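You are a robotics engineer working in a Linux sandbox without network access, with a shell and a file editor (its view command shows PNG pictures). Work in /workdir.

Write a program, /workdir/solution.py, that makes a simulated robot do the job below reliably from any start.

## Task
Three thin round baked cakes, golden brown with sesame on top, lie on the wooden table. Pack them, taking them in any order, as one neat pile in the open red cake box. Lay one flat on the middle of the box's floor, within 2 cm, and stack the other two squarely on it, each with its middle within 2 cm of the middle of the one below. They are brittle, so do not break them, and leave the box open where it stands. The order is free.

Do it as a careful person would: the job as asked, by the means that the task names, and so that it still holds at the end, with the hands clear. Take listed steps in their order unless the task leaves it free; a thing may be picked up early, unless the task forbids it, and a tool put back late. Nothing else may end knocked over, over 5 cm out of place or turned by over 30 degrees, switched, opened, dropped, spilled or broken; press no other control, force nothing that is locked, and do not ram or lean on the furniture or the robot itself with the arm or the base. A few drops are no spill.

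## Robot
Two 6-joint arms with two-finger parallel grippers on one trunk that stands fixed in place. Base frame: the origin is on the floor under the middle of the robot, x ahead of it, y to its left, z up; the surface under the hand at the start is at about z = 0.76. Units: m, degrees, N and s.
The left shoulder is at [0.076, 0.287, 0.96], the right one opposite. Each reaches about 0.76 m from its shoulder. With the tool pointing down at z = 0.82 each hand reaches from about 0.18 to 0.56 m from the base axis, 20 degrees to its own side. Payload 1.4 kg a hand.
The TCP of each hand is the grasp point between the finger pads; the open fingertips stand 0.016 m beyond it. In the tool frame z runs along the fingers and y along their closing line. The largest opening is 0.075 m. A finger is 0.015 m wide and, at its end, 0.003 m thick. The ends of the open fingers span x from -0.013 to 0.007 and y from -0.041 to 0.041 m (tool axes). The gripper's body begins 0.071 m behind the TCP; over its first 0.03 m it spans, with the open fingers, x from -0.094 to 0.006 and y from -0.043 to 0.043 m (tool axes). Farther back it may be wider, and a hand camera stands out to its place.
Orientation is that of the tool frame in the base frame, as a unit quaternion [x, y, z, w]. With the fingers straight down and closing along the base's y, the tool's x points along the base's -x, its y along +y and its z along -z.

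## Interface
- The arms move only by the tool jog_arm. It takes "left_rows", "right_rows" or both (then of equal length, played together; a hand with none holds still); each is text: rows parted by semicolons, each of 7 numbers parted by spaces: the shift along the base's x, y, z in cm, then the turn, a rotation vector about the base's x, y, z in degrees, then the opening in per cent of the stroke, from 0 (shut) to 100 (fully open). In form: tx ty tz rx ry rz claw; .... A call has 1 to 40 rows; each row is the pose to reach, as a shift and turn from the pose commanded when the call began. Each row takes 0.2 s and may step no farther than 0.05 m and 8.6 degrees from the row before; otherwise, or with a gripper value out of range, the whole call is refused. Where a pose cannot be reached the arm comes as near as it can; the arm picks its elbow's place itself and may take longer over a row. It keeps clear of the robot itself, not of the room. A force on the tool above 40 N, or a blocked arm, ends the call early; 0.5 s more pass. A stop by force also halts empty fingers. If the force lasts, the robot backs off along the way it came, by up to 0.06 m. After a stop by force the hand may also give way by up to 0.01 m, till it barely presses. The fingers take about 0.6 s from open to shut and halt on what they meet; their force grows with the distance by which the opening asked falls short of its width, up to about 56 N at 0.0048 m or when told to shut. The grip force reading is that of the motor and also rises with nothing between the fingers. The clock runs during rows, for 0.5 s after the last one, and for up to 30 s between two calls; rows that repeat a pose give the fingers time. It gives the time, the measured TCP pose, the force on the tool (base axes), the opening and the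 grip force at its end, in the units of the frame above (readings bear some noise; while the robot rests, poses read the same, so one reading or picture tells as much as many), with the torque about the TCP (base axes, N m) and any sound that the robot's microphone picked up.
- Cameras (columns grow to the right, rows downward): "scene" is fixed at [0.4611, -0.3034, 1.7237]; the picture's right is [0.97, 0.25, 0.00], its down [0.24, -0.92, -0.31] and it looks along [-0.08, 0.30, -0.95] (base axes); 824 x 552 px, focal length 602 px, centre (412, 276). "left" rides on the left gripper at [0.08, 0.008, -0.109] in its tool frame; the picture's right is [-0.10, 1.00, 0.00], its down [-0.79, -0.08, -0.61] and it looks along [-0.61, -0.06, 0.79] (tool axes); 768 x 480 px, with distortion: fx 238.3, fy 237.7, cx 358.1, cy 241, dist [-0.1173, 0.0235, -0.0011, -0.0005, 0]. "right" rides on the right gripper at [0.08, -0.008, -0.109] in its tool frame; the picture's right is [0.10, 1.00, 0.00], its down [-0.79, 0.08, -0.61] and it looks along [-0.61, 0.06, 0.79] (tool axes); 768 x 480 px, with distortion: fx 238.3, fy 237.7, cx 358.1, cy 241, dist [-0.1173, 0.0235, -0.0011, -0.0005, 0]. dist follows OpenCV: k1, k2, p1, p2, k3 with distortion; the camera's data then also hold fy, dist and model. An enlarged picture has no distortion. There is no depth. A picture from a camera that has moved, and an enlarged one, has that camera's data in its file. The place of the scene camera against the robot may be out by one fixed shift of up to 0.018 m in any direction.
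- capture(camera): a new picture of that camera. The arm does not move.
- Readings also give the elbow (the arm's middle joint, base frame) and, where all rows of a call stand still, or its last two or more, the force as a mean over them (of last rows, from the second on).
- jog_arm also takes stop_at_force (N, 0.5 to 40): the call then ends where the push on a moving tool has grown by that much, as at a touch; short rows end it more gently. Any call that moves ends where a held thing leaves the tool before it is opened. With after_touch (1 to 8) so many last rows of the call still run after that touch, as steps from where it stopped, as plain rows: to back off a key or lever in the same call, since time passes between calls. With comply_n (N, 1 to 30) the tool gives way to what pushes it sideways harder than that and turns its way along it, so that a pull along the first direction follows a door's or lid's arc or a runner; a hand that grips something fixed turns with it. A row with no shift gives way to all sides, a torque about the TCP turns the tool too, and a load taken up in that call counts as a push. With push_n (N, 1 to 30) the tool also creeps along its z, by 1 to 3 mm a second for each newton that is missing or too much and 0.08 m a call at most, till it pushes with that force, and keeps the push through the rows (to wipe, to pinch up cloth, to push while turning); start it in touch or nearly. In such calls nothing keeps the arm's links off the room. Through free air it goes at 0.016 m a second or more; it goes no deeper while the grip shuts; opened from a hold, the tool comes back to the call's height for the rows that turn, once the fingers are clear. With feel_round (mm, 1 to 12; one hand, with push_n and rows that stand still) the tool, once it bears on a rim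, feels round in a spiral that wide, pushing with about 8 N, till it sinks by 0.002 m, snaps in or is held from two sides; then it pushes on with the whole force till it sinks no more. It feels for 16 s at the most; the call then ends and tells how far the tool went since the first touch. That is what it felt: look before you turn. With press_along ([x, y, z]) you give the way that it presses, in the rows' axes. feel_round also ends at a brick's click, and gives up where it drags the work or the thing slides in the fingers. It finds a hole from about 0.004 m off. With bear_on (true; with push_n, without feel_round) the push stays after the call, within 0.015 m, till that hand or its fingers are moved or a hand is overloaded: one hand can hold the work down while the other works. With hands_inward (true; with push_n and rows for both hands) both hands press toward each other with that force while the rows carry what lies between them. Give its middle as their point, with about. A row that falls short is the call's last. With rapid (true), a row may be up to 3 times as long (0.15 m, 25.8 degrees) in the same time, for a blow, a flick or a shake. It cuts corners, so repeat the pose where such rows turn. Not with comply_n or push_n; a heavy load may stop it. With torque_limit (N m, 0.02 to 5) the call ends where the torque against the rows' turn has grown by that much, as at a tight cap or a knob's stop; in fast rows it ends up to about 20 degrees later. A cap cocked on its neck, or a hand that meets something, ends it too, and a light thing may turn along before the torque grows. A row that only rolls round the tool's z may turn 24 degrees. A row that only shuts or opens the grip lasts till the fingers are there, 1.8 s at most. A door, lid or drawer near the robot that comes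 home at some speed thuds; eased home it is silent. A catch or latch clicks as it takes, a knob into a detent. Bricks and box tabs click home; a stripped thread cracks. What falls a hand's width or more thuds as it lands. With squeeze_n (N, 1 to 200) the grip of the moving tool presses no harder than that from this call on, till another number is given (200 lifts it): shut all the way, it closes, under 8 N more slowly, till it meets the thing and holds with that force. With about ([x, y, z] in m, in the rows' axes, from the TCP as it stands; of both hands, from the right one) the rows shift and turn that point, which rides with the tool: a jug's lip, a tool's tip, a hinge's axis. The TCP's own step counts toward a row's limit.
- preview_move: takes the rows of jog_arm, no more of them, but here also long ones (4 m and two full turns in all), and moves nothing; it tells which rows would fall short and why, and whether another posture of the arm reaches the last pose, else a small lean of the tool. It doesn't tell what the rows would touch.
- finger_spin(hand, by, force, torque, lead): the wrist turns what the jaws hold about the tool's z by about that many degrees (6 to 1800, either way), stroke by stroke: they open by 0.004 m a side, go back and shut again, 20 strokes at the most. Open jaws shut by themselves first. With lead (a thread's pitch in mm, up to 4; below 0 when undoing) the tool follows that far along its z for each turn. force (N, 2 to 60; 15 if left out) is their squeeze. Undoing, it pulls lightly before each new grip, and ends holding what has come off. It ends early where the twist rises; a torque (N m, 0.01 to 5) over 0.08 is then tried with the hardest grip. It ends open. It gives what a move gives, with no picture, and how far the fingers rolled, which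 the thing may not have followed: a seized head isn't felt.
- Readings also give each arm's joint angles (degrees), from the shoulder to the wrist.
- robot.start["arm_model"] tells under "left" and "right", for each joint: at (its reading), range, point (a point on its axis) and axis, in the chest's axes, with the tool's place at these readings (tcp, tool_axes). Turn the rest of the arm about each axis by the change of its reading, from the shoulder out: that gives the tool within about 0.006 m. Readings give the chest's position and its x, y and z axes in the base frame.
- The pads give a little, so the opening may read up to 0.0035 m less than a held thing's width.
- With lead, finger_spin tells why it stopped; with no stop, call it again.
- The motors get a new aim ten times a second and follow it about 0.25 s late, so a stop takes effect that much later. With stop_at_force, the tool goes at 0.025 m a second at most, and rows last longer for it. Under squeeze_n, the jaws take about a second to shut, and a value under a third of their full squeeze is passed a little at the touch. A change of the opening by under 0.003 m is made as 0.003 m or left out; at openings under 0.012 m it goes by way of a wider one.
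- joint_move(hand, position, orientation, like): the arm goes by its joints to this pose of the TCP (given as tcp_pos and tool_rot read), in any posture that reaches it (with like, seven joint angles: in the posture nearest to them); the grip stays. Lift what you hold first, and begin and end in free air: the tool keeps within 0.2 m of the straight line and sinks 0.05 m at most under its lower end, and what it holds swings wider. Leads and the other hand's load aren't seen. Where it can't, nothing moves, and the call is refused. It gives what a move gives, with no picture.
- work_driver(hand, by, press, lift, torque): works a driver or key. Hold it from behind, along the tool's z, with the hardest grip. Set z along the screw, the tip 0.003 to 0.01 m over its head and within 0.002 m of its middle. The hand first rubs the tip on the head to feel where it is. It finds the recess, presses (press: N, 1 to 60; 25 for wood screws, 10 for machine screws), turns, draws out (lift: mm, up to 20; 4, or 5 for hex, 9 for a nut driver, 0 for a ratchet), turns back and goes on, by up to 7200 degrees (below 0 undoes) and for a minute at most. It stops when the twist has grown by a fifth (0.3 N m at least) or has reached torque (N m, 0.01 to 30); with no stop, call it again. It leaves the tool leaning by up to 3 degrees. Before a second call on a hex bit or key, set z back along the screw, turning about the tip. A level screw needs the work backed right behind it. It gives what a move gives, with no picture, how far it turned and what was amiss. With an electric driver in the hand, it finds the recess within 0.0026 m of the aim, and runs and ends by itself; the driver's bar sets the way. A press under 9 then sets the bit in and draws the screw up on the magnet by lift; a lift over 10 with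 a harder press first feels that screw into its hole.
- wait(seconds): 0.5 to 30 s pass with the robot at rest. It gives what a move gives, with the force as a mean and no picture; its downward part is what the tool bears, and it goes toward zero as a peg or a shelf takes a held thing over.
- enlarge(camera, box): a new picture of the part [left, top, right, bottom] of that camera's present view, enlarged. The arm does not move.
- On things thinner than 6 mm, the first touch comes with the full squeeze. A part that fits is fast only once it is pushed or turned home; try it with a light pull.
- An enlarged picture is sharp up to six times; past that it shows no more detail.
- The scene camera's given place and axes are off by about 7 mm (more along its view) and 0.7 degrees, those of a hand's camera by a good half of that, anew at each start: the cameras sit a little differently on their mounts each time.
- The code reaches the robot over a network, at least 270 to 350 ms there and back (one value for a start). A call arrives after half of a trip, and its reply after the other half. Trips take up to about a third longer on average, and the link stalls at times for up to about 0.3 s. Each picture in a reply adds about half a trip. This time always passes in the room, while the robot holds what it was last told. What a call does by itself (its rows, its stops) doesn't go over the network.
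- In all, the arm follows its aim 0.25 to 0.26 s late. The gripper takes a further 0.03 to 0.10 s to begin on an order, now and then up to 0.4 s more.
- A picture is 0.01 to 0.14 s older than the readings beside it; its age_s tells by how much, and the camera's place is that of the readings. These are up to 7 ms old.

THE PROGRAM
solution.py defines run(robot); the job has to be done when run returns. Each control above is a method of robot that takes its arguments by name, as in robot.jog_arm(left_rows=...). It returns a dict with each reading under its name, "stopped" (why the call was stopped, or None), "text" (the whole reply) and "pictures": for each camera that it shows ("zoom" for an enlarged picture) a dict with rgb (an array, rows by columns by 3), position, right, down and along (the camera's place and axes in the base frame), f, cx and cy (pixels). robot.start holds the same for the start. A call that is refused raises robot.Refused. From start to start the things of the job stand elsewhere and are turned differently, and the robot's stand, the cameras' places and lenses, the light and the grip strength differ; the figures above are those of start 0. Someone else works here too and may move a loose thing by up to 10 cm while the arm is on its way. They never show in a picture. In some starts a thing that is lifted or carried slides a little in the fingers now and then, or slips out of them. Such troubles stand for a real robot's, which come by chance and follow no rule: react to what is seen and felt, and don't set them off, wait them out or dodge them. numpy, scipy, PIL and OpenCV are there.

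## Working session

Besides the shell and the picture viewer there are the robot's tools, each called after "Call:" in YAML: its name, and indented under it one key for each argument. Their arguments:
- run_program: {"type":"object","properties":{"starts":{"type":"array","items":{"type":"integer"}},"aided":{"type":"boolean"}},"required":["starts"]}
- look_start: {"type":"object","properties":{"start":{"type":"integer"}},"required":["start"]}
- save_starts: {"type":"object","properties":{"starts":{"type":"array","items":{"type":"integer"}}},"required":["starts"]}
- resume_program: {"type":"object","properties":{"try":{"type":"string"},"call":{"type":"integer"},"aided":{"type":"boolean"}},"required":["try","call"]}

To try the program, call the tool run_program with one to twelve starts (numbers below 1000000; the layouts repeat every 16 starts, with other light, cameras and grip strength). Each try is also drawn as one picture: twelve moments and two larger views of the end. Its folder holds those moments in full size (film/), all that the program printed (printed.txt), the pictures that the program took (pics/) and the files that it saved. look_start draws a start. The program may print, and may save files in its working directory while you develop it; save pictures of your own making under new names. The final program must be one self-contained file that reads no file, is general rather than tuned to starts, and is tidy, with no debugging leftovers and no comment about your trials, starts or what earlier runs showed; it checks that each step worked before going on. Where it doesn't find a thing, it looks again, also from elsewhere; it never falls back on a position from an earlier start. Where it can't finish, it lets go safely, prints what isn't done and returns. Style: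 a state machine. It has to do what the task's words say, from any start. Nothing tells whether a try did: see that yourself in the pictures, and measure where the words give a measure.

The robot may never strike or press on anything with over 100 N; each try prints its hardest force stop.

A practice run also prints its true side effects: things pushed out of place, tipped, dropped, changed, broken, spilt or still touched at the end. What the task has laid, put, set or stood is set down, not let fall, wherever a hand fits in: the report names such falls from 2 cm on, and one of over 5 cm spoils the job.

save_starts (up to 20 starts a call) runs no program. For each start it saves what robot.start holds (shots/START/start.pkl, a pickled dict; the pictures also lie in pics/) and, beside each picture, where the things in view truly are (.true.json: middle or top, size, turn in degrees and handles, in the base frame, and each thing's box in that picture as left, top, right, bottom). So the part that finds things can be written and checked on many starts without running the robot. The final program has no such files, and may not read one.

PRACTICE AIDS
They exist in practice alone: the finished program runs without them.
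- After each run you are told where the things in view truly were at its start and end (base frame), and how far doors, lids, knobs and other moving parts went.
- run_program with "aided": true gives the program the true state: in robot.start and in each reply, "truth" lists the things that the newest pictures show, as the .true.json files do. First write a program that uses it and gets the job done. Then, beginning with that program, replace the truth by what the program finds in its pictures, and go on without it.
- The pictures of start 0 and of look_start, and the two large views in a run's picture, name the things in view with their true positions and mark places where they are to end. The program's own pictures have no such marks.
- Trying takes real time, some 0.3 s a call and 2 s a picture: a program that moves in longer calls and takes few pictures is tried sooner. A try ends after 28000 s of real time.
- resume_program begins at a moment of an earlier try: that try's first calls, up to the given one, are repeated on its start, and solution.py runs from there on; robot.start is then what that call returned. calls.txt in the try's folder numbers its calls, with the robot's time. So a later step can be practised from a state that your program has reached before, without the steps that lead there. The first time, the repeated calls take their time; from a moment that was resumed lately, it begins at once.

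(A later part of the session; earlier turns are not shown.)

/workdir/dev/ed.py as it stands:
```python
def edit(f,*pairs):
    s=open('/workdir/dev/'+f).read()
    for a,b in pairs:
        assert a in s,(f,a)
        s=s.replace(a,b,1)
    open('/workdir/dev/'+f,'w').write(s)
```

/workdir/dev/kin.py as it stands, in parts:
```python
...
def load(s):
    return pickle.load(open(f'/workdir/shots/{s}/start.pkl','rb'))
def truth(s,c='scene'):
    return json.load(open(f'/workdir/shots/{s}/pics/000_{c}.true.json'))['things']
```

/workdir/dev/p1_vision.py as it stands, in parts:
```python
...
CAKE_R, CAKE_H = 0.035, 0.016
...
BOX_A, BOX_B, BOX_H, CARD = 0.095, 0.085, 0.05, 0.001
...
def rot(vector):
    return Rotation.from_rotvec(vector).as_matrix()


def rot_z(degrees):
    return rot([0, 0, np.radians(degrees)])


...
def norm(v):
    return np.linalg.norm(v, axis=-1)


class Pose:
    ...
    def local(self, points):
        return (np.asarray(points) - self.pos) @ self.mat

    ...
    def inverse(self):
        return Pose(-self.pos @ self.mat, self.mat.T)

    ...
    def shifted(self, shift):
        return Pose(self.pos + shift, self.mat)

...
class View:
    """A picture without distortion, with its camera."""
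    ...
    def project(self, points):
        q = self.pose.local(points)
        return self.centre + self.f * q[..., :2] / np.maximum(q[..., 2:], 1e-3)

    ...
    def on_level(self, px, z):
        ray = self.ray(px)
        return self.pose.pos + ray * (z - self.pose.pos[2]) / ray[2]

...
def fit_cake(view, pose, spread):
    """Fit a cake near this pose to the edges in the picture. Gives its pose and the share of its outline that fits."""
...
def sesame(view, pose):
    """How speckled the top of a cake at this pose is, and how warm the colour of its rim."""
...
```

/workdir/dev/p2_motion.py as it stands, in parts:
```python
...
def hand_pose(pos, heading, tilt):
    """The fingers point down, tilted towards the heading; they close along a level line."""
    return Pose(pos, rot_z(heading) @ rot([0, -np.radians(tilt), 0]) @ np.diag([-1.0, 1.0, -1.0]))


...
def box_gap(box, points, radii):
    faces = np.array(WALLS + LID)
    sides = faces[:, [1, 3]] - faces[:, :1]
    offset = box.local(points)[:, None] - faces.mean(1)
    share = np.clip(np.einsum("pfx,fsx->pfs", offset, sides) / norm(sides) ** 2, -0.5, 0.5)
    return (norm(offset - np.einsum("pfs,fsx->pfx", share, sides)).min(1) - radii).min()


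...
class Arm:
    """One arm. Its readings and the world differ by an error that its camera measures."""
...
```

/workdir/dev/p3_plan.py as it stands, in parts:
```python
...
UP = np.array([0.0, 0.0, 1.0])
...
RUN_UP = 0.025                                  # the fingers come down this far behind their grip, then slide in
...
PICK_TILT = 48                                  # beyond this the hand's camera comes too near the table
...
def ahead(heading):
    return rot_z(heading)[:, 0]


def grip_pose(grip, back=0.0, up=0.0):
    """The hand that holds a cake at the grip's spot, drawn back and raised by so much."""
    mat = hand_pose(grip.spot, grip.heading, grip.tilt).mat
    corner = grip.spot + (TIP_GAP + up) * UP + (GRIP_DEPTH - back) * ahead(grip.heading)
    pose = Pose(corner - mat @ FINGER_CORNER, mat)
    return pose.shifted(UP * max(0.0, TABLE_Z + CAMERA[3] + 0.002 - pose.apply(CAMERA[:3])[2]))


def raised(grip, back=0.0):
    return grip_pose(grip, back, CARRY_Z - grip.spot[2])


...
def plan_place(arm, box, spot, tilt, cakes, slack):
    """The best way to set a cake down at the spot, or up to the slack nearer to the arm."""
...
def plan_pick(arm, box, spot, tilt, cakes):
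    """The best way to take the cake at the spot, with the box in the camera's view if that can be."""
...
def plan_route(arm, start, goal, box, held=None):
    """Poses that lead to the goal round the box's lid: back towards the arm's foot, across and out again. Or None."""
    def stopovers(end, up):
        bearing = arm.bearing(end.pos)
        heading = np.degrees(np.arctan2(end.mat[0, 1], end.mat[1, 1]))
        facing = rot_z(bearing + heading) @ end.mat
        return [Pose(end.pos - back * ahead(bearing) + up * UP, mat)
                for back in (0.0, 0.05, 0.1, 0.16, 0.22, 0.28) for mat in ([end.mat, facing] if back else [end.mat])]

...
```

```bash
cd /workdir/dev && cat p4_job.py p9_log.py sumlog.py ed.py
```

```text
# ---------------------------------------------------------------- the job

CAKES = 3
SQUEEZE = 4.0                 # N: enough to carry a cake, too little to mark it
HOLD_WIDTH = 0.052            # the fingers stand at least this wide round a cake
FIRST_LOOK = np.array([0.03, 0.03, 0.03, 0.1, 0.1, 0.1])
NEXT_LOOK = np.array([0.015, 0.015, 0.008, 0.025, 0.025, 0.025])


def level_spread(aside, height):
    return np.array([aside, aside, height, 0.005, 0.005, 0.005])


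class Job:
    """Each state is a method that returns the next state, or None at the end."""

    def __init__(self, robot):
        self.robot = robot
        self.arms = [Arm(robot, "left"), Arm(robot, "right")]
        self.box = self.scene_lift = None
        self.loose, self.pile = [], []
        self.arm = self.pick = self.place = self.held = None
        self.rounds = 0

    def run(self):
        state = self.survey
        while state:
            state = state()

    # ------------------------------------------------------------ looking

    def scene(self):
        view = View(self.robot.capture(camera="scene")["pictures"]["scene"])
        view.pose = view.pose.shifted(UP * (self.scene_lift or 0.0))
        return view

    def take_bearings(self, view):
        """Correct the arm's error, and the view's place with it, by where the box shows. True if it does."""
        arm = self.arm
        seen, share = refind_box(view, self.box, NEXT_LOOK if arm.gauged else FIRST_LOOK)
        correction = self.box @ seen.inverse()
        hand = correction.apply(arm.pose.pos)
        if share < 0.55 or norm(hand - arm.pose.pos) > (0.035 if arm.gauged else 0.07):
            return False
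        arm.shift, arm.twist = hand - arm.read.pos, correction.mat @ arm.twist
        view.pose = correction @ view.pose
        return True

    def clear_of_box(self, view, point):
        return view.without(screens(self.box, view.pose.pos, point + 0.008 * UP))

    # ------------------------------------------------------------ moving

    def travel(self, arm, goal, **options):
        route = plan_route(arm, arm.pose, goal, self.box, self.held) if self.box else [goal]
        return route is not None and arm.move(*route, **options)

    def park(self, but=None):
        for arm in self.arms:
            home = hand_pose([0.27, arm.sign * 0.52, 1.0], arm.sign * 40, 15)
            if arm is not but and distance(arm.pose, home) > 0.06:
                self.travel(arm, home, stride=0.035)

    def holds(self):
        return self.arm.width > HOLD_WIDTH and self.arm.squeeze > 1.5

    # ------------------------------------------------------------ states

    def survey(self):
        self.rounds += 1
        if self.rounds > 14:
            return self.give_up("too many tries")
        self.park()
        view = self.scene()
        if self.box is None:
            box = find_box(view)
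            if box is None:
                return self.survey
            self.scene_lift = TABLE_Z - box.pos[2]
            view.pose = view.pose.shifted(UP * self.scene_lift)
            self.box = Pose([*box.pos[:2], TABLE_Z], rot_z(box.heading))
        found = find_cakes(view, TABLE_Z, np.array([0.55, 0.0]), (0.35, 0.6), level_spread(0.005, 0.002), most=12)
        self.loose = [np.append(cake.pos[:2], TABLE_Z) for cake in found
                      if np.any(np.abs(self.box.local(cake.pos)[:2]) > (BOX_A, BOX_B))]
        if len(self.pile) == CAKES:
            return None
        return self.plan if self.loose else self.give_up("no cake")

    def plan(self):
        spot = self.pile[-1] + CAKE_H * UP if self.pile else self.box.pos + CARD * UP
        if self.pile:
            spot[:2] += 0.3 * (self.box.pos - spot)[:2]
        options = []
        for arm, tilt in itertools.product(self.arms, range(25, 56, 5)):
            place = plan_place(arm, self.box, spot, tilt, self.loose, 0.006 if self.pile else 0.01)
            for cake in self.loose if np.isfinite(place.cost) else []:
                pick = plan_pick(arm, self.box, cake, min(tilt, PICK_TILT), [c for c in self.loose if c is not cake])
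                options.append((place.cost + pick.cost + 0.2 * (not arm.gauged), arm, pick, place))
        for cost, arm, pick, place in sorted(options, key=lambda option: option[0])[:12]:
            held = grip_pose(pick).inverse() @ Pose(pick.spot)
            if np.isfinite(cost) and plan_route(arm, raised(pick), raised(place), self.box, held):
                self.arm, self.pick, self.place = arm, pick, place
                return self.approach if arm.gauged else self.gauge
        self.arm = next((arm for arm in self.arms if not arm.gauged), None)
        return self.gauge if self.arm else self.give_up("no arm reaches")

    def gauge(self):
        arm = self.arm
        bearing = arm.bearing(self.box.pos)
        self.park(but=arm)
        self.travel(arm, hand_pose(self.box.pos - 0.2 * ahead(bearing) + 0.17 * UP, bearing, 40), stride=0.035)
        arm.gauged = self.take_bearings(arm.glance()) and arm.mount is not None
        arm.error_at_box = arm.shift, arm.twist
        return self.plan if arm.gauged else self.survey

    def approach(self):
        arm = self.arm
        self.park(but=arm)
        if not self.travel(arm, raised(self.pick, RUN_UP), stride=0.03):
            return self.survey
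        self.take_bearings(arm.glance())
        return self.straddle if self.sight_cake(level_spread(0.007, 0.004)) else self.survey

    def sight_cake(self, spread):
        """Measure the cake to be taken against the hand."""
        arm, spot = self.arm, self.pick.spot
        view = self.clear_of_box(arm.glance(spot), spot)
        cake, share = fit_cake(view, Pose(spot), spread)
        if share < 0.6:
            return False
        arm.shift = arm.shift + (spot[2] - cake.pos[2]) * UP
        self.pick = self.pick._replace(spot=np.append(cake.pos[:2], spot[2]))
        return True

    def straddle(self):
        arm = self.arm
        arm.move(grip_pose(self.pick, RUN_UP, 0.028), stride=0.015, rest=2)
        for back, up in [(RUN_UP, 0.008), (0.0, 0.005)]:
            if not self.sight_cake(level_spread(0.004, 0.002)) or not arm.ease(grip_pose(self.pick, back, up)):
                return self.withdraw
        if not self.sight_cake(level_spread(0.003, 0.002)):
            return self.withdraw
        arm.ease(grip_pose(self.pick), within=(0.003, 0.003, 0.002), tries=2)
        return self.grasp

    def grasp(self):
        arm = self.arm
        arm.grip(0, squeeze_n=SQUEEZE)
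        if not self.holds() or not 0.065 < arm.width < 0.073:
            return self.withdraw
        self.held = Pose(arm.pose.local(self.pick.spot) * (1, 0, 1), arm.pose.mat.T)
        arm.move(raised(self.pick), stride=0.01)
        return self.carry if self.holds() else self.withdraw

    def carry(self):
        arm = self.arm
        route = plan_route(arm, raised(self.pick), raised(self.place), self.box, self.held)
        if route is None:
            self.place = self.pick
            return self.lower
        aims = [arm.as_read(pose) for pose in route[:-1]]
        arm.shift, arm.twist = arm.error_at_box
        arm.jog(steps([arm.aim] + aims + [arm.as_read(route[-1])], 0.02), rest=1)
        return self.align if self.holds() else self.withdraw

    def align(self):
        arm = self.arm
        expected = arm.pose @ self.held
        cake, share = fit_cake(arm.glance(expected.pos), expected, np.array([0.004, 0.004, 0.004, 0.1, 0.1, 0.01]))
        if share > 0.6:
            self.held = arm.pose.inverse() @ cake
        for _ in range(3):
            self.take_bearings(arm.glance().without([(arm.pose @ self.held).apply(CAKE_MESH)]))
            miss = arm.miss(self.release_pose()) * (1, 1, 0, 1, 1, 1)
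            if norm(miss[:3]) < 0.007 and norm(miss[3:]) < 0.04:
                break
            arm.step(miss, 0.01)
            if not self.holds():
                return self.withdraw
        arm.error_at_box = arm.shift, arm.twist
        return self.lower

    def release_pose(self):
        pose = grip_pose(self.place)
        miss = self.place.spot - pose.apply(self.held.pos)
        return pose.shifted([miss[0], miss[1], max(miss[2], -0.003)])

    def lower(self):
        arm = self.arm
        goal = self.release_pose()
        for height, stride in [(0.024, 0.01), (0.01, 0.006), (-0.003, 0.003)]:
            miss = arm.miss(goal.shifted(height * UP))
            if miss[2] < -0.002:
                arm.step(miss, stride)
            if not self.holds():
                return self.withdraw
        return self.release

    def release(self):
        arm = self.arm
        self.laid = np.append(arm.pose.apply(self.held.pos)[:2], self.place.spot[2])
        arm.grip(100)
        self.held = None
        arm.step(np.r_[0.045 * UP, 0, 0, 0], 0.008)
        arm.move(raised(self.place).shifted(0.03 * UP), stride=0.015)
        return self.inspect

    def inspect(self):
        self.take_bearings(self.arm.glance())
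        view = self.clear_of_box(self.arm.glance(self.laid), self.laid)
        cake, share = fit_cake(view, Pose(self.laid), level_spread(0.006, 0.002))
        self.pile.append(np.append(cake.pos[:2], self.laid[2]))
        return self.survey

    def withdraw(self):
        arm = self.arm
        arm.grip(100)
        self.held = None
        arm.move(arm.pose.shifted(max(0.0, CARRY_Z + 0.02 - arm.pose.pos[2]) * UP), stride=0.012)
        return self.survey

    def give_up(self, reason):
        print(f"Not done: {reason}; {len(self.pile)} of {CAKES} cakes lie in the pile.")


def run(robot):
    Job(robot).run()


import pickle, functools, time, traceback
np.set_printoptions(precision=1, suppress=True, linewidth=200)
_log = open('log.txt', 'w', buffering=1)
_n = [0]; _job = [None]; _depth = [0]
def P(*a): print(*a, file=_log)
def mm(v): return np.round(1000 * np.asarray(v, float), 1)
def _wrap(owner, name, after):
    f = owner[name] if isinstance(owner, dict) else getattr(owner, name)
    @functools.wraps(f)
    def g(*a, **k):
        r = f(*a, **k); after(r, *a, **k); return r
    if isinstance(owner, dict): owner[name] = g
    else: setattr(owner, name, g)
def _truth(o):
    tr = o.get('truth')
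    if not tr: return ''
    tr = tr['things'] if isinstance(tr, dict) else tr
    return ' '.join('%s/%s' % (mm(t['centre']), t.get('tilt')) for t in tr if t['name'] == 'baked cake')
_off = [None]
def _near(arm):
    tr = arm.reply.get('truth'); job = _job[0]
    if not tr or job.box is None: return ''
    tr = tr['things'] if isinstance(tr, dict) else tr
    for t in tr:
        if t['name'] == 'cake box' and 'top' in t: _off[0] = job.box @ Pose([*t['top'][:2], TABLE_Z], rot_z(t['yaw'])).inverse()
    cs = [(_off[0].apply(t['centre']) - (0, 0, 0.008), t['tilt']) for t in tr if t['name'] == 'baked cake']
    if not cs or _off[0] is None: return ''
    c, tilt = min(cs, key=lambda c: norm(c[0] - arm.pose.pos))
    return 'true %s/%s' % (mm(c).round().astype(int), tilt) if norm(c - arm.pose.pos) < 0.15 else ''
def _jog(r, arm, aims, rest=0, **options):
    o = arm.reply; s = arm.side
    extra = [l for l in o['text'].split('\n') if l and not l.startswith(('t:', 'left_', 'right_', 'chest', 'left joints', 'right joints', 'truth'))]
    P('  t%.1f %s n%d' % (o['t'], s[0], len(aims)), '' if r else 'FAIL', 'at', mm(arm.pose.pos), 'lag', mm(arm.read.pos - aims[-1].pos), np.degrees(turn_between(aims[-1].mat, arm.read.mat)),
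      'F', o[s + '_ft_force'], 'w', arm.width, o[s + '_finger_force'], _near(arm), options or '', [e[:90] for e in extra if not e.startswith('stops so')] or '')
_wrap(Arm, 'jog', _jog)
def _overlay(tag, view, pose, outline, crop):
    pts, n = outline(view, pose); im = view.rgb.astype(np.uint8).copy()
    im[view.hidden > 0] = im[view.hidden > 0] // 2 + np.array([0, 0, 50], np.uint8)
    k = 1; o = np.zeros(2)
    if crop:
        allp = view.project(pose.apply(CAKE_MESH)); c = allp.mean(0); r = np.ptp(allp, axis=0).max() * 0.85; k = 200 / r; o = c - (r, 0.7 * r)
        im = cv2.warpAffine(im, np.array([[k, 0, -k * o[0]], [0, k, -k * o[1]]]), (400, 280), flags=cv2.INTER_CUBIC)
    if len(pts):
        for u in view.project(pose.apply(pts))[::2]: cv2.circle(im, tuple(np.round(k * (u - o)).astype(int).tolist()), 1, (0, 255, 0), -1)
    _n[0] += 1; name = 'o%03d_%s.jpg' % (_n[0], tag)
    cv2.putText(im, name, (4, 14), 0, 0.5, (255, 255, 0)); cv2.imwrite(name, im[..., ::-1]); return name
def _cake(r, view, pose, spread, *a, **k):
    if _job[0].state == 'survey': return
    pickle.dump(dict(state=_job[0].state, rgb=cv2.imencode('.png', view.rgb.astype(np.uint8))[1], hidden=cv2.imencode('.png', view.hidden)[1], cam=(view.pose.pos, view.pose.mat), f=view.f, centre=view.centre,
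                     prior=(pose.pos, pose.mat), spread=spread, fit=(r[0].pos, r[0].mat, r[1])), open('c%03d.pkl' % (_n[0] + 1), 'wb'))
    P('    cake', mm(r[0].pos), 'moved', mm(r[0].pos - pose.pos), 'lean %.1f share %.2f' % (r[0].lean, r[1]), 'ses %.3f %.2f' % sesame(view, r[0]), _overlay(_job[0].state, view, r[0], cake_outline, True))
_wrap(globals(), 'fit_cake', _cake)
def _box(r, view, expected, spread):
    P('    box share %.2f' % r[1], 'hand moves', mm(expected.apply(r[0].local(_job[0].arm.pose.pos)) - _job[0].arm.pose.pos), np.degrees(turn_between(r[0].mat, expected.mat)), _overlay('box', view, r[0], box_outline, False))
_wrap(globals(), 'refind_box', _box)
def _take(r, job, view):
    P('    bearings', r, 'shift', mm(job.arm.shift), 'twist', np.degrees(turn_between(np.eye(3), job.arm.twist)), 'mount', None if job.arm.mount is None else mm(job.arm.mount))
_wrap(Job, 'take_bearings', _take)
def _run(self):
    _job[0] = self; state = self.survey
    while state:
        self.state = state.__name__; P('==', self.state); t0 = time.process_time()
        state = state()
        if self.state == 'survey': P('   box', self.box and (mm(self.box.pos), round(self.box.heading)), 'loose', [mm(c) for c in self.loose], 'pile', [mm(c) for c in self.pile])
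        if self.state == 'plan' and self.pick: P('   cpu %.1f' % (time.process_time() - t0), self.arm.side, *['%.2f %s hd %.0f tilt %d |' % (g.cost, mm(g.spot), g.heading, g.tilt) for g in (self.pick, self.place)])
        if self.state in ('grasp', 'align') and self.held: P('   held', mm(self.held.pos))
Job.run = _run
import sys,re,glob
for run in sorted(glob.glob('/workdir/runs/%s_start*'%sys.argv[1]),key=lambda r:int(r.split('start')[1])):
    L=open(run+'/log.txt').read().split('\n'); out=[]
    for l in L:
        if l.startswith('=='): out.append(l[3:7])
        elif 'FAIL' in l: out.append('!FAIL(%s %s)'%(l.split()[0],'left' if 'left the tool' in l else 'force' if 'force' in l else ''))
        elif 'cpu' in l: out.append('['+l.split()[2][0]+re.findall(r'tilt (\d+)',l)[-1]+']')
        elif 'share' in l:
            sh=float(re.search(r'share ([\d.]+)',l).group(1))
            if sh<0.7: out.append('(%s %.2f %s)'%(l.split()[0],sh,l.split()[-1][:4]))
    s=' '.join(out)
    s=re.sub(r'appr stra gras carr alig lowe rele insp surv','OK',s); s=s.replace('plan ','')
    print(run.split('_')[-1],s)
def edit(f,*pairs):
    s=open('/workdir/dev/'+f).read()
    for a,b in pairs:
        assert a in s,(f,a)
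        s=s.replace(a,b,1)
    open('/workdir/dev/'+f,'w').write(s)
```

View /workdir/start0/pics/000_scene.png

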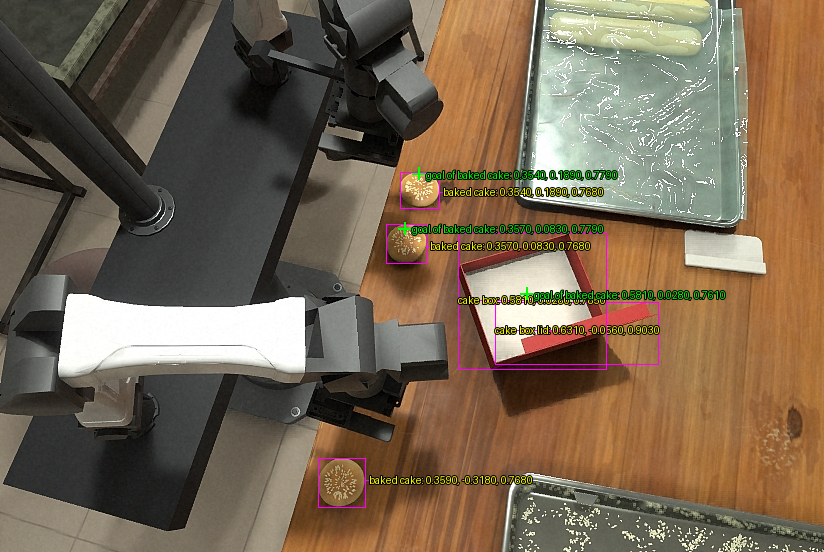

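```bash
cd /workdir/dev && cat kin.py t21.py t6.py; ls ../runs | tail -20; ls ../runs/013_start0 | head -30; cat ../shots/0/*scene*.true.json 2>/dev/null | head -60; ls ../shots/0 ../shots/0/pics
```

```text
import numpy as np, pickle, json
from scipy.spatial.transform import Rotation as Rot
J=[0,1,3,4,5,6]
class Arm:
    def __init__(s,start,side):
        m=start['arm_model'][side]
        C=np.array(start['chest axes']).T; c=np.array(start['chest position'])
        s.at=np.radians(np.array(m['at'])[J]); s.rng=np.radians(np.array(m['range'])[J])
        s.pt=np.array(m['point'])[J]@C.T+c; ax=np.array(m['axis'])[J]@C.T; s.ax=ax/np.linalg.norm(ax,axis=1)[:,None]
        s.tcp=C@np.array(m['tcp'])+c; s.R=Rot.from_matrix(C@np.array(m['tool_axes']).T).as_matrix()
    def fk(s,q,full=False):
        R=np.eye(3); t=np.zeros(3); P=[];A=[]
        for i in range(6):
            P.append(R@s.pt[i]+t); A.append(R@s.ax[i])
            Q=Rot.from_rotvec(s.ax[i]*(q[i]-s.at[i])).as_matrix()
            t=t+R@(s.pt[i]-Q@s.pt[i]); R=R@Q
        p=R@s.tcp+t; Rt=R@s.R
        if full: return p,Rt,np.array(P),np.array(A)
        return p,Rt
    def ik(s,p,R,q0=None,it=80):
        q=(s.at if q0 is None else q0).copy()
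        for _ in range(it):
            pp,RR,P,A=s.fk(q,True)
            e=np.r_[p-pp,0.2*Rot.from_matrix(R@RR.T).as_rotvec()]
            if np.linalg.norm(e)<1e-5: break
            Jm=np.vstack([np.cross(A,pp-P).T,0.2*A.T])
            dq=Jm.T@np.linalg.solve(Jm@Jm.T+1e-4*np.eye(6),e)
            dq*=min(1,0.3/np.abs(dq).max())
            q=np.clip(q+dq,s.rng[:,0],s.rng[:,1]); q[2]=max(q[2],np.radians(15))
        return q,np.linalg.norm(e)
def tool(yaw,tilt):
    R0=np.diag([-1.,1,-1])
    return Rot.from_euler('z',yaw,degrees=True).as_matrix()@Rot.from_euler('y',-tilt,degrees=True).as_matrix()@R0
def load(s):
    return pickle.load(open(f'/workdir/shots/{s}/start.pkl','rb'))
def truth(s,c='scene'):
    return json.load(open(f'/workdir/shots/{s}/pics/000_{c}.true.json'))['things']
exec(open('p1_vision.py').read()+open('p2_motion.py').read()+open('p3_plan.py').read())
from kin import load,truth
np.set_printoptions(precision=3,suppress=True)
class R: pass
r=R(); r.start=load(1); a=Arm(r,'left'); a.shift=np.array([29,-3.5,-12.4])/1000; a.twist=rot(np.radians([4.2,.4,-1]))
box=Pose([.6452,-.0586,.76],rot_z(148)); g=Grip(0,np.array([.346,-.0369,.76]),-52,45)
home=hand_pose([0.27,0.52,1.0],40,15)
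for p in steps([home,raised(g,RUN_UP)],0.04):
    rd=a.as_read(p); print(p.pos,room(a,[p],box),rd.apply(CAMERA[:3]))
from kin import load,truth
import p1_vision as V
from p1_vision import *
import time,pickle,os
log=[]; f0=V.fit_cake
def f(view,pose,spread):
    p,sh=f0(view,pose,spread); log.append((p,sh,*sesame(view,p))); return p,sh
V.fit_cake=f
boxes=pickle.load(open('boxes.pkl','rb')) if os.path.exists('boxes.pkl') else {}
T=[];Fp=[];E=[]
for s in range(56):
    d=load(s); v=View(d['pictures']['scene'])
    if s not in boxes: b=find_box(v); boxes[s]=(b.pos,b.mat)
    b=Pose(*boxes[s]); tr=truth(s); th=[t for t in tr if t['name']=='cake box' and 'top' in t][0]
    t1=time.time(); log.clear()
    cs=find_cakes(v,b.pos[2],np.array([0.55,0]),(0.35,0.6),np.array([.005,.005,.002,.01,.01,.01]),most=12)
    off=b.pos[:2]-th['top'][:2]
    tc=np.array([t['centre'][:2] for t in tr if t['name']=='baked cake'])
    er=[np.round(1000*norm(tc+off-c.pos[:2]).min()).item() for c in cs]; E+=er
    for p,*r in log: (T if norm(tc+off-p.pos[:2]).min()<0.015 else Fp).append([s]+r)
pickle.dump(boxes,open('boxes.pkl','wb'))
T=np.array(T);Fp=np.array(Fp); np.set_printoptions(precision=3,suppress=True)
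print(len(E),np.percentile(E,[50,90,99,100]))
print(len(T),np.percentile(T[:,1:],[0,3,10,50,100],axis=0)); print(np.percentile(Fp[:,1:],[0,50,90,99,100],axis=0))
print(Fp[np.argsort(-Fp[:,1])[:6]]); print(T[np.argsort(T[:,1])[:4]]); print(time.time()-t1)
008_start0
008_start15
008_start9
009_start15
010_start15
011_start0
011_start12
011_start14
011_start2
011_start7
011_start9
012_start14
013_start0
013_start1
013_start14
013_start3
013_start4
013_start5
013_start6
013_start7
c003.pkl
c004.pkl
c005.pkl
c006.pkl
c007.pkl
c011.pkl
c013.pkl
c014.pkl
c015.pkl
c016.pkl
c018.pkl
c019.pkl
c020.pkl
c021.pkl
c022.pkl
c026.pkl
c029.pkl
c030.pkl
c031.pkl
c032.pkl
c034.pkl
c035.pkl
c036.pkl
c037.pkl
c038.pkl
c042.pkl
calls.txt
film
film.png
log.txt
../shots/0:
pics
start.pkl

../shots/0/pics:
000_left.json
000_left.png
000_left.true.json
000_right.json
000_right.png
000_right.true.json
000_scene.json
000_scene.png
000_scene.true.json
```

```bash
cd /workdir/dev && python3 - <<'E'
from ed import edit
edit('p3_plan.py',
("""    def stopovers(end, up):
        bearing = arm.bearing(end.pos)
""","""    def stopovers(end, up):
        bearing, rise = arm.bearing(end.pos), max(0.0, min(start.pos[2], goal.pos[2]) + up - end.pos[2])
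"""),
("back * ahead(bearing) + up * UP, mat)","back * ahead(bearing) + rise * UP, mat)"))
E
python3 t6.py; nproc
python3 - <<'E'
import sys; sys.path.insert(0,'/workdir/dev')
from kin import *
for s in range(16):
    tr=truth(s); b=[t for t in tr if t['name']=='cake box' and 'top' in t][0]
    print(s,b['top'],b['yaw'],[t['centre'][:2] for t in tr if t['name']=='baked cake'])
print(set(t['name'] for s in range(16) for t in truth(s)))
E
```

```text
155 [2. 5. 7. 7.]
168 [[ 0.45   0.042 -0.008]
 [ 0.683  0.075  0.164]
 [ 0.742  0.09   0.412]
 [ 0.917  0.122  0.515]
 [ 1.     0.177  0.615]]
[[ 0.     0.003 -0.081]
 [ 0.233  0.016  0.177]
 [ 0.342  0.081  0.566]
 [ 0.481  0.141  0.606]
 [ 0.632  0.163  0.625]]
[[49.     0.632  0.163  0.   ]
 [47.     0.614  0.055  0.151]
 [19.     0.52   0.117  0.176]
 [42.     0.517  0.03   0.09 ]
 [41.     0.517  0.119  0.163]
 [ 8.     0.481  0.024  0.177]]
[[33.     0.45   0.065  0.163]
 [38.     0.475  0.112  0.008]
 [ 8.     0.533  0.114  0.089]
 [14.     0.542  0.154 -0.008]]
0.5305626392364502
2
0 [0.581, 0.028, 0.761] -149.0 [[0.354, 0.189], [0.357, 0.083], [0.359, -0.318]]
1 [0.624, -0.047, 0.761] 148.0 [[0.336, 0.113], [0.327, -0.03], [0.43, -0.221]]
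2 [0.674, 0.049, 0.761] 31.0 [[0.347, 0.149], [0.421, -0.018], [0.435, -0.217]]
3 [0.664, 0.058, 0.761] -54.0 [[0.305, 0.194], [0.354, 0.075], [0.334, -0.199]]
4 [0.674, 0.002, 0.761] -141.0 [[0.475, 0.197], [0.434, -0.069], [0.367, -0.255]]
5 [0.59, -0.018, 0.761] -44.0 [[0.368, 0.161], [0.383, 0.036], [0.429, -0.27]]
6 [0.657, -0.033, 0.761] 149.0 [[0.376, 0.104], [0.344, -0.097], [0.342, -0.228]]
7 [0.707, 0.018, 0.761] 173.0 [[0.354, 0.097], [0.328, -0.035], [0.374, -0.135]]
8 [0.571, 0.054, 0.761] -85.0 [[0.343, 0.183], [0.333, 0.071], [0.477, -0.156]]
9 [0.674, -0.018, 0.761] -85.0 [[0.355, 0.094], [0.474, 0.112], [0.424, -0.181]]
10 [0.64, -0.002, 0.761] -128.0 [[0.45, 0.103], [0.385, -0.067], [0.422, -0.165]]
11 [0.629, -0.047, 0.761] -53.0 [[0.358, 0.097], [0.389, -0.068], [0.422, -0.254]]
12 [0.643, -0.036, 0.761] 16.0 [[0.341, 0.121], [0.396, -0.045], [0.354, -0.197]]
13 [0.646, 0.024, 0.761] 14.0 [[0.4, 0.175], [0.393, 0.066], [0.356, -0.311]]
14 [0.536, 0.009, 0.761] 146.0 [[0.334, 0.16], [0.336, -0.057], [0.389, -0.212]]
15 [0.613, -0.016, 0.761] -32.0 [[0.336, 0.041], [0.377, -0.12], [0.483, -0.283]]
{'cake box lid', 'cake box', 'baked cake'}
```

```bash
cd /workdir/dev && cat > t22.py <<'E'
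exec(open('p1_vision.py').read()+open('p2_motion.py').read()+open('p3_plan.py').read())
import glob,pickle
np.set_printoptions(precision=1,suppress=True,linewidth=200)
def loadv(f):
    d=pickle.load(open(f,'rb'))
    rgb=cv2.imdecode(d['rgb'],1)
    v=View(dict(rgb=rgb,position=d['cam'][0],right=d['cam'][1][:,0],down=d['cam'][1][:,1],along=d['cam'][1][:,2],f=d['f'],cx=d['centre'][0]+.5,cy=d['centre'][1]+.5))
    v.hidden=cv2.imdecode(d['hidden'],0); return d,v
if __name__=='__main__':
  for f in sorted(glob.glob('../runs/013_*/c*.pkl')):
    d,v=loadv(f)
    if d['state']!='inspect': continue
    p=Pose(*d['prior']); sp=np.array([.008,.008,.002,.005,.005,.005])
    a,sa=fit_cake(v,p,sp)
    loose,sl=fit_cake(v,a,np.array([.015,.015,.012,.005,.005,.005]))
    out=[]
    for dz in (-.016,.016):
        q=Pose(v.on_level(v.project(a.pos+(0,0,.008)),p.pos[2]+.008+dz)-(0,0,.008)); b,sb=fit_cake(v,q,sp)
        c,sc=fit_cake(v,Pose(a.pos*(1,1,0)+(0,0,p.pos[2]+dz)),sp)
        out.append('%.2f dz %.1f (plain %.2f %.1f)'%(sb,1000*(b.pos-q.pos)[2],sc,1000*(c.pos[2]-p.pos[2]-dz)))
    print(f[8:],'lvl',round((p.pos[2]-.761)/.016),'%.2f'%sa,1000*(a.pos-p.pos),'loose %.2f'%sl,1000*(loose.pos-p.pos),out,'ses %.3f'%sesame(v,a)[0])
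E
python3 t22.py
```

```text
013_start0/c011.pkl lvl 0 0.93 [ 3.1 -0.8 -0.3] loose 0.92 [ 3.4 -0.9 -0.9] ['0.53 dz 0.8 (plain 0.54 1.6)', '0.55 dz -0.6 (plain 0.52 -0.5)'] ses 0.204
013_start0/c026.pkl lvl 1 0.97 [7.2 1.3 0.7] loose 0.97 [7.1 1.4 1. ] ['0.44 dz 0.6 (plain 0.68 -1.4)', '0.56 dz -1.0 (plain 0.43 -1.0)'] ses 0.200
013_start0/c042.pkl lvl 2 0.88 [ 1.6 -1.   1.2] loose 0.88 [ 1.4 -1.2  1.6] ['0.56 dz -0.6 (plain 0.78 0.4)', '0.46 dz -0.2 (plain 0.33 -1.9)'] ses 0.168
013_start14/c010.pkl lvl 0 0.93 [-1.7 -0.4  0.2] loose 0.90 [-1.9 -0.4  0.6] ['0.62 dz 0.9 (plain 0.65 1.1)', '0.54 dz -0.6 (plain 0.54 -1.2)'] ses 0.199
013_start14/c019.pkl lvl 1 0.92 [-2.1 -0.3  0.7] loose 0.91 [-2.5 -0.2  1.1] ['0.62 dz -0.2 (plain 0.70 -0.5)', '0.50 dz -0.8 (plain 0.47 -1.0)'] ses 0.207
013_start3/c010.pkl lvl 0 0.92 [ 3.7 -3.5  0.7] loose 0.93 [ 3.4 -3.2  1.2] ['0.64 dz -0.4 (plain 0.65 0.3)', '0.53 dz -1.0 (plain 0.48 -1.2)'] ses 0.191
013_start3/c019.pkl lvl 1 0.90 [0.4 0.5 0.2] loose 0.91 [0.4 0.5 0.2] ['0.53 dz 1.2 (plain 0.76 2.9)', '0.53 dz -1.8 (plain 0.33 -0.9)'] ses 0.199
013_start3/c029.pkl lvl 2 0.95 [ 2.3 -0.3  1.3] loose 0.95 [ 2.  -0.2  1.5] ['0.51 dz 0.4 (plain 0.50 2.0)', '0.57 dz 1.2 (plain 0.46 -2.4)'] ses 0.205
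013_start4/c010.pkl lvl 0 0.94 [-0.7 -2.9  1.2] loose 0.94 [-1.  -3.1  1.6] ['0.52 dz 0.4 (plain 0.46 0.7)', '0.42 dz -0.0 (plain 0.42 -2.2)'] ses 0.171
013_start4/c027.pkl lvl 1 0.97 [-0.1 -0.2  0.9] loose 0.97 [-0.6  0.1  1.3] ['0.54 dz -0.5 (plain 0.69 0.1)', '0.52 dz -0.2 (plain 0.40 -2.4)'] ses 0.216
013_start4/c036.pkl lvl 2 0.97 [2.3 0.1 1.7] loose 0.97 [ 2.1 -0.   1.9] ['0.43 dz 1.5 (plain 0.62 -1.1)', '0.48 dz 0.0 (plain 0.47 3.5)'] ses 0.174
013_start5/c010.pkl lvl 0 0.91 [-1.1 -0.5 -0.6] loose 0.88 [-0.5 -0.3 -1.6] ['0.63 dz 0.5 (plain 0.63 1.0)', '0.46 dz -0.2 (plain 0.47 -1.0)'] ses 0.189
013_start5/c019.pkl lvl 1 0.96 [1.7 1.1 0.8] loose 0.96 [1.5 1.  1.2] ['0.38 dz 0.7 (plain 0.67 -1.0)', '0.46 dz 0.5 (plain 0.42 -0.2)'] ses 0.184
013_start5/c029.pkl lvl 2 0.99 [ 2.6 -2.6  1. ] loose 0.99 [ 2.4 -2.5  1.2] ['0.55 dz 1.1 (plain 0.73 -1.3)', '0.40 dz -0.7 (plain 0.46 -1.4)'] ses 0.168
013_start6/c010.pkl lvl 0 0.99 [-0.3  0.6 -0.2] loose 1.00 [-0.2  0.5 -0.4] ['0.57 dz 0.3 (plain 0.34 0.1)', '0.52 dz 0.5 (plain 0.40 -0.2)'] ses 0.197
013_start6/c020.pkl lvl 1 0.99 [-0.7 -1.4  0.9] loose 0.98 [-0.9 -1.3  1.1] ['0.39 dz 0.3 (plain 0.75 -0.3)', '0.53 dz -0.5 (plain 0.43 -1.6)'] ses 0.188
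013_start6/c030.pkl lvl 2 0.98 [ 1.3 -1.7  0.8] loose 0.98 [ 1.1 -1.5  0.9] ['0.49 dz 1.1 (plain 0.72 1.4)', '0.57 dz -1.1 (plain 0.40 -2.0)'] ses 0.184
013_start7/c011.pkl lvl 0 0.90 [0.7 4.  0.7] loose 0.93 [0.1 4.3 1.2] ['0.62 dz 0.9 (plain 0.75 1.9)', '0.58 dz -0.3 (plain 0.26 0.3)'] ses 0.197
013_start7/c020.pkl lvl 1 1.00 [0.5 1.9 1. ] loose 1.00 [0.4 1.9 1.2] ['0.43 dz 0.6 (plain 0.65 0.0)', '0.45 dz -1.4 (plain 0.42 -2.3)'] ses 0.188
013_start7/c029.pkl lvl 2 0.99 [ 1.1 -0.4  0.3] loose 0.99 [ 1.1 -0.4  0.4] ['0.54 dz -0.9 (plain 0.75 0.5)', '0.41 dz 0.1 (plain 0.47 1.7)'] ses 0.188
```

```bash
cd /workdir/dev && cat > t23.py <<'E'
import sys,time
exec(open('p1_vision.py').read()+open('p2_motion.py').read()+open('p3_plan.py').read())
from kin import load,truth
np.set_printoptions(precision=3,suppress=True,linewidth=200)
class R: pass
rng=np.random.default_rng(int(sys.argv[1])); mode=sys.argv[2]
def edge(y): return 0.285
n=0;bad=0
for it in range(int(sys.argv[3])):
    s=it%16; r=R(); r.start=load(s); tr=truth(s); b=[t for t in tr if t['name']=='cake box' and 'top' in t][0]
    box=Pose([*b['top'][:2],.76],rot_z(b['yaw'])); cakes=[np.array([*t['centre'][:2],.76]) for t in tr if t['name']=='baked cake']
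    arms=[Arm(r,'left'),Arm(r,'right')]
    for a in arms: a.shift=rng.normal(0,1,3)*(.012,.012,.008); a.twist=rot(np.radians(rng.normal(0,2,3)))
    while True:
        d=np.r_[rng.uniform(.05,.1)*ahead(rng.uniform(0,360))[:2],0]; k=rng.integers(3)
        cs=[c+d*(i==k and mode=='cake') for i,c in enumerate(cakes)]; bx=box.shifted(d*(mode=='box'))
        if all(c[0]>0.3 for c in cs) and all(norm(a-b)>.08 for a,b in itertools.combinations(cs,2)) and all(box_gap(bx,np.array([c+(0,0,.008)]),0)>.045 and np.any(np.abs(bx.local(c)[:2])>(BOX_A,BOX_B)) for c in cs): break
    box=bx; t0=time.time(); out=[]
    for level in range(3):
        spot=box.pos+(CARD+level*CAKE_H)*UP; options=[]; pl=set()
        for arm,tilt in itertools.product(arms,range(25,56,5)):
            place=plan_place(arm,box,spot,tilt,cs,0.006 if level else 0.01)
            if np.isfinite(place.cost): pl.add(arm.side[0])
            for cake in cs if np.isfinite(place.cost) else []:
                pick=plan_pick(arm,box,cake,min(tilt,PICK_TILT),[c for c in cs if c is not cake]); options.append((place.cost+pick.cost,arm,pick,place))
        ok=None; why=''
        for cost,arm,pick,place in sorted(options,key=lambda o:o[0])[:12]:
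            if not np.isfinite(cost): why+='i'; break
            held=grip_pose(pick).inverse()@Pose(pick.spot); home=hand_pose([0.27,arm.sign*0.52,1.0],arm.sign*40,15)
            if not plan_route(arm,raised(pick),raised(place),box,held): why+='c'; continue
            if not plan_route(arm,home,raised(pick,RUN_UP),box): why+='a'; continue
            if not plan_route(arm,raised(place).shifted(.03*UP),home,box): why+='h'
            ok=pick; break
        if ok is None: out.append('NONE(%s, placers %s) %s'%(why,pl,[c[:2] for c in cs])); bad+=1; break
        out.append('%s%d/%.1f%s'%(arm.side[0],place.tilt,cost,why)); cs=[c for c in cs if c is not ok.spot]
    n+=1
    if 'NONE' in out[-1] or any(o[-1] in 'cah' for o in out): print(s,box.pos[:2],b['yaw'],out,'%.0fs'%(time.time()-t0),flush=True)
print(mode,bad,'of',n)
E
(OMP_NUM_THREADS=1 timeout 560 python3 t23.py 1 cake 96 > /tmp/f1.txt 2>&1 &) ; OMP_NUM_THREADS=1 timeout 560 python3 t23.py 2 box 96 > /tmp/f2.txt 2>&1; sleep 5; cat /tmp/f1.txt /tmp/f2.txt
```

```text
13 [0.646 0.024] 14.0 ['r55/0.5c', 'r55/0.5cc', 'r55/0.6ccc'] 11s
1 [ 0.624 -0.047] 148.0 ['l50/0.4', 'l50/0.4', "NONE(cc, placers {'l'}) [array([ 0.491, -0.181])]"] 7s
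2 [0.674 0.049] 31.0 ['NONE(, placers set()) [array([0.347, 0.149]), array([0.364, 0.061]), array([ 0.435, -0.217])]'] 0s
6 [ 0.657 -0.033] 149.0 ['l55/2.1', 'NONE(, placers set()) [array([ 0.37 , -0.142]), array([ 0.342, -0.228])]'] 1s
7 [0.707 0.018] 173.0 ['l55/2.7', 'NONE(, placers set()) [array([ 0.383, -0.047]), array([ 0.374, -0.135])]'] 1s
14 [0.536 0.009] 146.0 ['l25/0.0', 'l50/0.6', 'l50/1.1c'] 9s
2 [0.674 0.049] 31.0 ['r55/1.9', 'NONE(, placers set()) [array([0.439, 0.12 ]), array([ 0.435, -0.217])]'] 1s
1 [ 0.624 -0.047] 148.0 ['l45/0.1', 'l45/0.2', "NONE(ci, placers {'r', 'l'}) [array([ 0.432, -0.319])]"] 4s
13 [0.646 0.024] 14.0 ['r55/0.5', 'r55/0.6c', 'r55/1.0'] 4s
14 [0.536 0.009] 146.0 ['l30/0.0', 'l45/0.3', "NONE(cci, placers {'r', 'l'}) [array([ 0.446, -0.275])]"] 7s
7 [0.707 0.018] 173.0 ['l55/3.1', 'NONE(, placers set()) [array([ 0.328, -0.035]), array([ 0.331, -0.166])]'] 1s
13 [0.646 0.024] 14.0 ['r50/0.3', 'l50/0.4h', 'r50/0.5'] 6s
cake 8 of 96
7 [0.792 0.047] 173.0 ['NONE(, placers set()) [array([0.354, 0.097]), array([ 0.328, -0.035]), array([ 0.374, -0.135])]'] 0s
13 [0.671 0.087] 14.0 ['l50/0.5ch', 'l55/0.6ch', "NONE(i, placers {'l'}) [array([ 0.356, -0.311])]"] 7s
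2 [0.67  0.125] 31.0 ['l55/1.1ch', 'l55/1.5ch', "NONE(cc, placers {'l'}) [array([0.347, 0.149])]"] 8s
6 [ 0.695 -0.073] 149.0 ['r55/2.9ch', "NONE(cc, placers {'r'}) [array([ 0.344, -0.097]), array([ 0.342, -0.228])]"] 6s
7 [ 0.719 -0.04 ] 173.0 ['r55/0.9ch', 'r55/1.0ch', "NONE(cc, placers {'r'}) [array([ 0.374, -0.135])]"] 9s
14 [ 0.559 -0.051] 146.0 ['l35/0.0', 'l35/0.1', 'l40/0.4cc'] 8s
15 [0.7   0.006] -32.0 ['NONE(, placers set()) [array([0.336, 0.041]), array([ 0.377, -0.12 ]), array([ 0.483, -0.283])]'] 0s
3 [0.731 0.007] -54.0 ['NONE(, placers set()) [array([0.305, 0.194]), array([0.354, 0.075]), array([ 0.334, -0.199])]'] 0s
1 [ 0.602 -0.099] 148.0 ['l50/0.3', 'l50/0.4', 'r30/0.3h'] 6s
2 [0.679 0.103] 31.0 ['l55/1.1h', 'l55/1.4ch', "NONE(cc, placers {'l'}) [array([0.347, 0.149])]"] 8s
4 [0.737 0.071] -141.0 ['NONE(, placers set()) [array([0.475, 0.197]), array([ 0.434, -0.069]), array([ 0.367, -0.255])]'] 0s
6 [ 0.709 -0.083] 149.0 ['NONE(, placers set()) [array([0.376, 0.104]), array([ 0.344, -0.097]), array([ 0.342, -0.228])]'] 0s
7 [0.758 0.019] 173.0 ['NONE(, placers set()) [array([0.354, 0.097]), array([ 0.328, -0.035]), array([ 0.374, -0.135])]'] 0s
9 [ 0.744 -0.082] -85.0 ['NONE(, placers set()) [array([0.355, 0.094]), array([0.474, 0.112]), array([ 0.424, -0.181])]'] 0s
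13 [0.576 0.095] 14.0 ['l25/0.1h', 'l35/0.1h', 'r45/0.3'] 7s
14 [0.473 0.028] 146.0 ['l25/0.0', 'l40/0.5', "NONE(i, placers {'l'}) [array([ 0.336, -0.057])]"] 6s
1 [ 0.557 -0.035] 148.0 ['l40/0.0', 'l40/0.0', 'l45/0.7cc'] 10s
2 [0.714 0.095] 31.0 ['NONE(, placers set()) [array([0.347, 0.149]), array([ 0.421, -0.018]), array([ 0.435, -0.217])]'] 0s
3 [0.718 0.005] -54.0 ['NONE(, placers set()) [array([0.305, 0.194]), array([0.354, 0.075]), array([ 0.334, -0.199])]'] 0s
6 [ 0.668 -0.108] 149.0 ['r55/1.4ch', "NONE(cccc, placers {'r'}) [array([ 0.344, -0.097]), array([ 0.342, -0.228])]"] 9s
13 [0.628 0.079] 14.0 ['l45/0.3ch', 'l50/0.4ch', 'r55/0.6'] 9s
2 [0.681 0.118] 31.0 ['l55/1.6ch', 'l55/1.8ch', "NONE(cc, placers {'l'}) [array([0.347, 0.149])]"] 10s
7 [ 0.722 -0.057] 173.0 ['NONE(, placers set()) [array([0.354, 0.097]), array([ 0.328, -0.035]), array([ 0.374, -0.135])]'] 0s
9 [ 0.769 -0.04 ] -85.0 ['NONE(, placers set()) [array([0.355, 0.094]), array([0.474, 0.112]), array([ 0.424, -0.181])]'] 0s
10 [0.732 0.006] -128.0 ['NONE(, placers set()) [array([0.45 , 0.103]), array([ 0.385, -0.067]), array([ 0.422, -0.165])]'] 0s
12 [0.704 0.032] 16.0 ['NONE(, placers set()) [array([0.341, 0.121]), array([ 0.396, -0.045]), array([ 0.354, -0.197])]'] 0s
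13 [0.737 0.022] 14.0 ['NONE(, placers set()) [array([0.4  , 0.175]), array([0.393, 0.066]), array([ 0.356, -0.311])]'] 0s
14 [ 0.526 -0.085] 146.0 ['l45/0.1', 'l45/0.1', "NONE(ccccccc, placers {'l', 'r'}) [array([ 0.389, -0.212])]"] 15s
box 23 of 96
```

```bash
cd /workdir/dev && python3 - <<'E'
import glob,re
for run in sorted(glob.glob('../runs/01[13]_start*')):
    L=open(run+'/log.txt').read().split('\n'); st=None; side=None; out={}
    for l in L:
        if l.startswith('=='): st=l[3:]
        m=re.match(r'  t[\d.]+ ([lr]) ',l)
        if m: side=m.group(1)
        if 'bearings True' in l and st in('gauge','align'):
            out[(side,st)]=re.sub(r'\s+',' ',l[l.index('shift'):l.index('mount')])
    print(run[8:],out)
E
```

```text
011_start0 {('l', 'gauge'): 'shift [ 1.9 -8.3 -13.4] twist [2.8 6.9 0.8] ', ('l', 'align'): 'shift [-12. -13.4 -19.7] twist [ 2.3 6.7 -0.2] '}
011_start12 {('r', 'gauge'): 'shift [ 7.6 -21.3 -11.7] twist [ 0.1 6.4 -4.4] ', ('r', 'align'): 'shift [ 1. -16.3 -23. ] twist [ 1.3 6.9 -2.9] '}
011_start14 {('l', 'gauge'): 'shift [-12.7 5.1 -3.2] twist [ 0.5 1.2 -1.7] ', ('l', 'align'): 'shift [-15.1 6. -6.3] twist [ 0. 1.6 -1.1] '}
011_start2 {('r', 'gauge'): 'shift [ 5.2 -5.3 -10.5] twist [-7.2 2.6 1.8] ', ('r', 'align'): 'shift [ -2.4 -3.2 -26.5] twist [-6.4 2.8 1.1] '}
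011_start7 {}
011_start9 {('r', 'gauge'): 'shift [18.1 -3.1 -8.5] twist [-2. 7.6 -3.1] ', ('r', 'align'): 'shift [ 8.8 1.1 -26.3] twist [-1.3 7.2 -2.4] '}
013_start0 {('l', 'gauge'): 'shift [ 1.7 -8.5 -13.5] twist [2.8 6.8 0.9] ', ('l', 'align'): 'shift [-19.9 -20. -20.4] twist [ 2.2 7. -0.8] ', ('r', 'gauge'): 'shift [ -3.6 -16.1 7.6] twist [ 1.4 -0.1 -3.1] ', ('r', 'align'): 'shift [ -7.4 -16.4 3.5] twist [ 1.6 0.2 -2.2] '}
013_start1 {('l', 'gauge'): 'shift [24.2 -3.9 -8.7] twist [ 3.2 2. -1.8] '}
013_start14 {('l', 'gauge'): 'shift [-12.5 5. -3.5] twist [ 0.5 1.1 -1.7] ', ('l', 'align'): 'shift [-15.6 4.6 -7. ] twist [ 0.5 1.4 -1.4] '}
013_start3 {('l', 'gauge'): 'shift [-19.4 13.4 2.6] twist [ 2.3 0.3 -1.5] ', ('l', 'align'): 'shift [-20.5 10.3 -4. ] twist [ 2.4 -0.1 -1.5] '}
013_start4 {('r', 'gauge'): 'shift [-12.8 0.2 2.2] twist [-0. 3.1 -0. ] ', ('r', 'align'): 'shift [-12.8 0.4 -9.1] twist [-0.3 2.2 -0.4] ', ('l', 'gauge'): 'shift [-15.4 3.2 11.3] twist [-0.8 -1.4 -0.7] ', ('l', 'align'): 'shift [-17.1 6.2 5.8] twist [-0.7 -2.1 -0.5] '}
013_start5 {('r', 'gauge'): 'shift [-22.5 -7.2 11. ] twist [-1.8 -1.6 -0.8] ', ('r', 'align'): 'shift [-21.1 -4. 3. ] twist [-1.2 -1.9 0.5] ', ('l', 'gauge'): 'shift [-18.4 -1.2 -3.2] twist [-0.6 3.2 1.2] ', ('l', 'align'): 'shift [-21.7 -0.5 -9.7] twist [-0.3 2.3 1.6] '}
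013_start6 {('l', 'gauge'): 'shift [12.1 1.8 -1. ] twist [3.3 1.3 2.3] ', ('l', 'align'): 'shift [12.3 3.5 -9.4] twist [2.9 1.5 2.7] '}
013_start7 {('l', 'gauge'): 'shift [17.5 21. 3.6] twist [-4.2 0.7 3.4] ', ('l', 'align'): 'shift [13.2 17.2 -0.3] twist [-5.2 1. 1.9] '}
```

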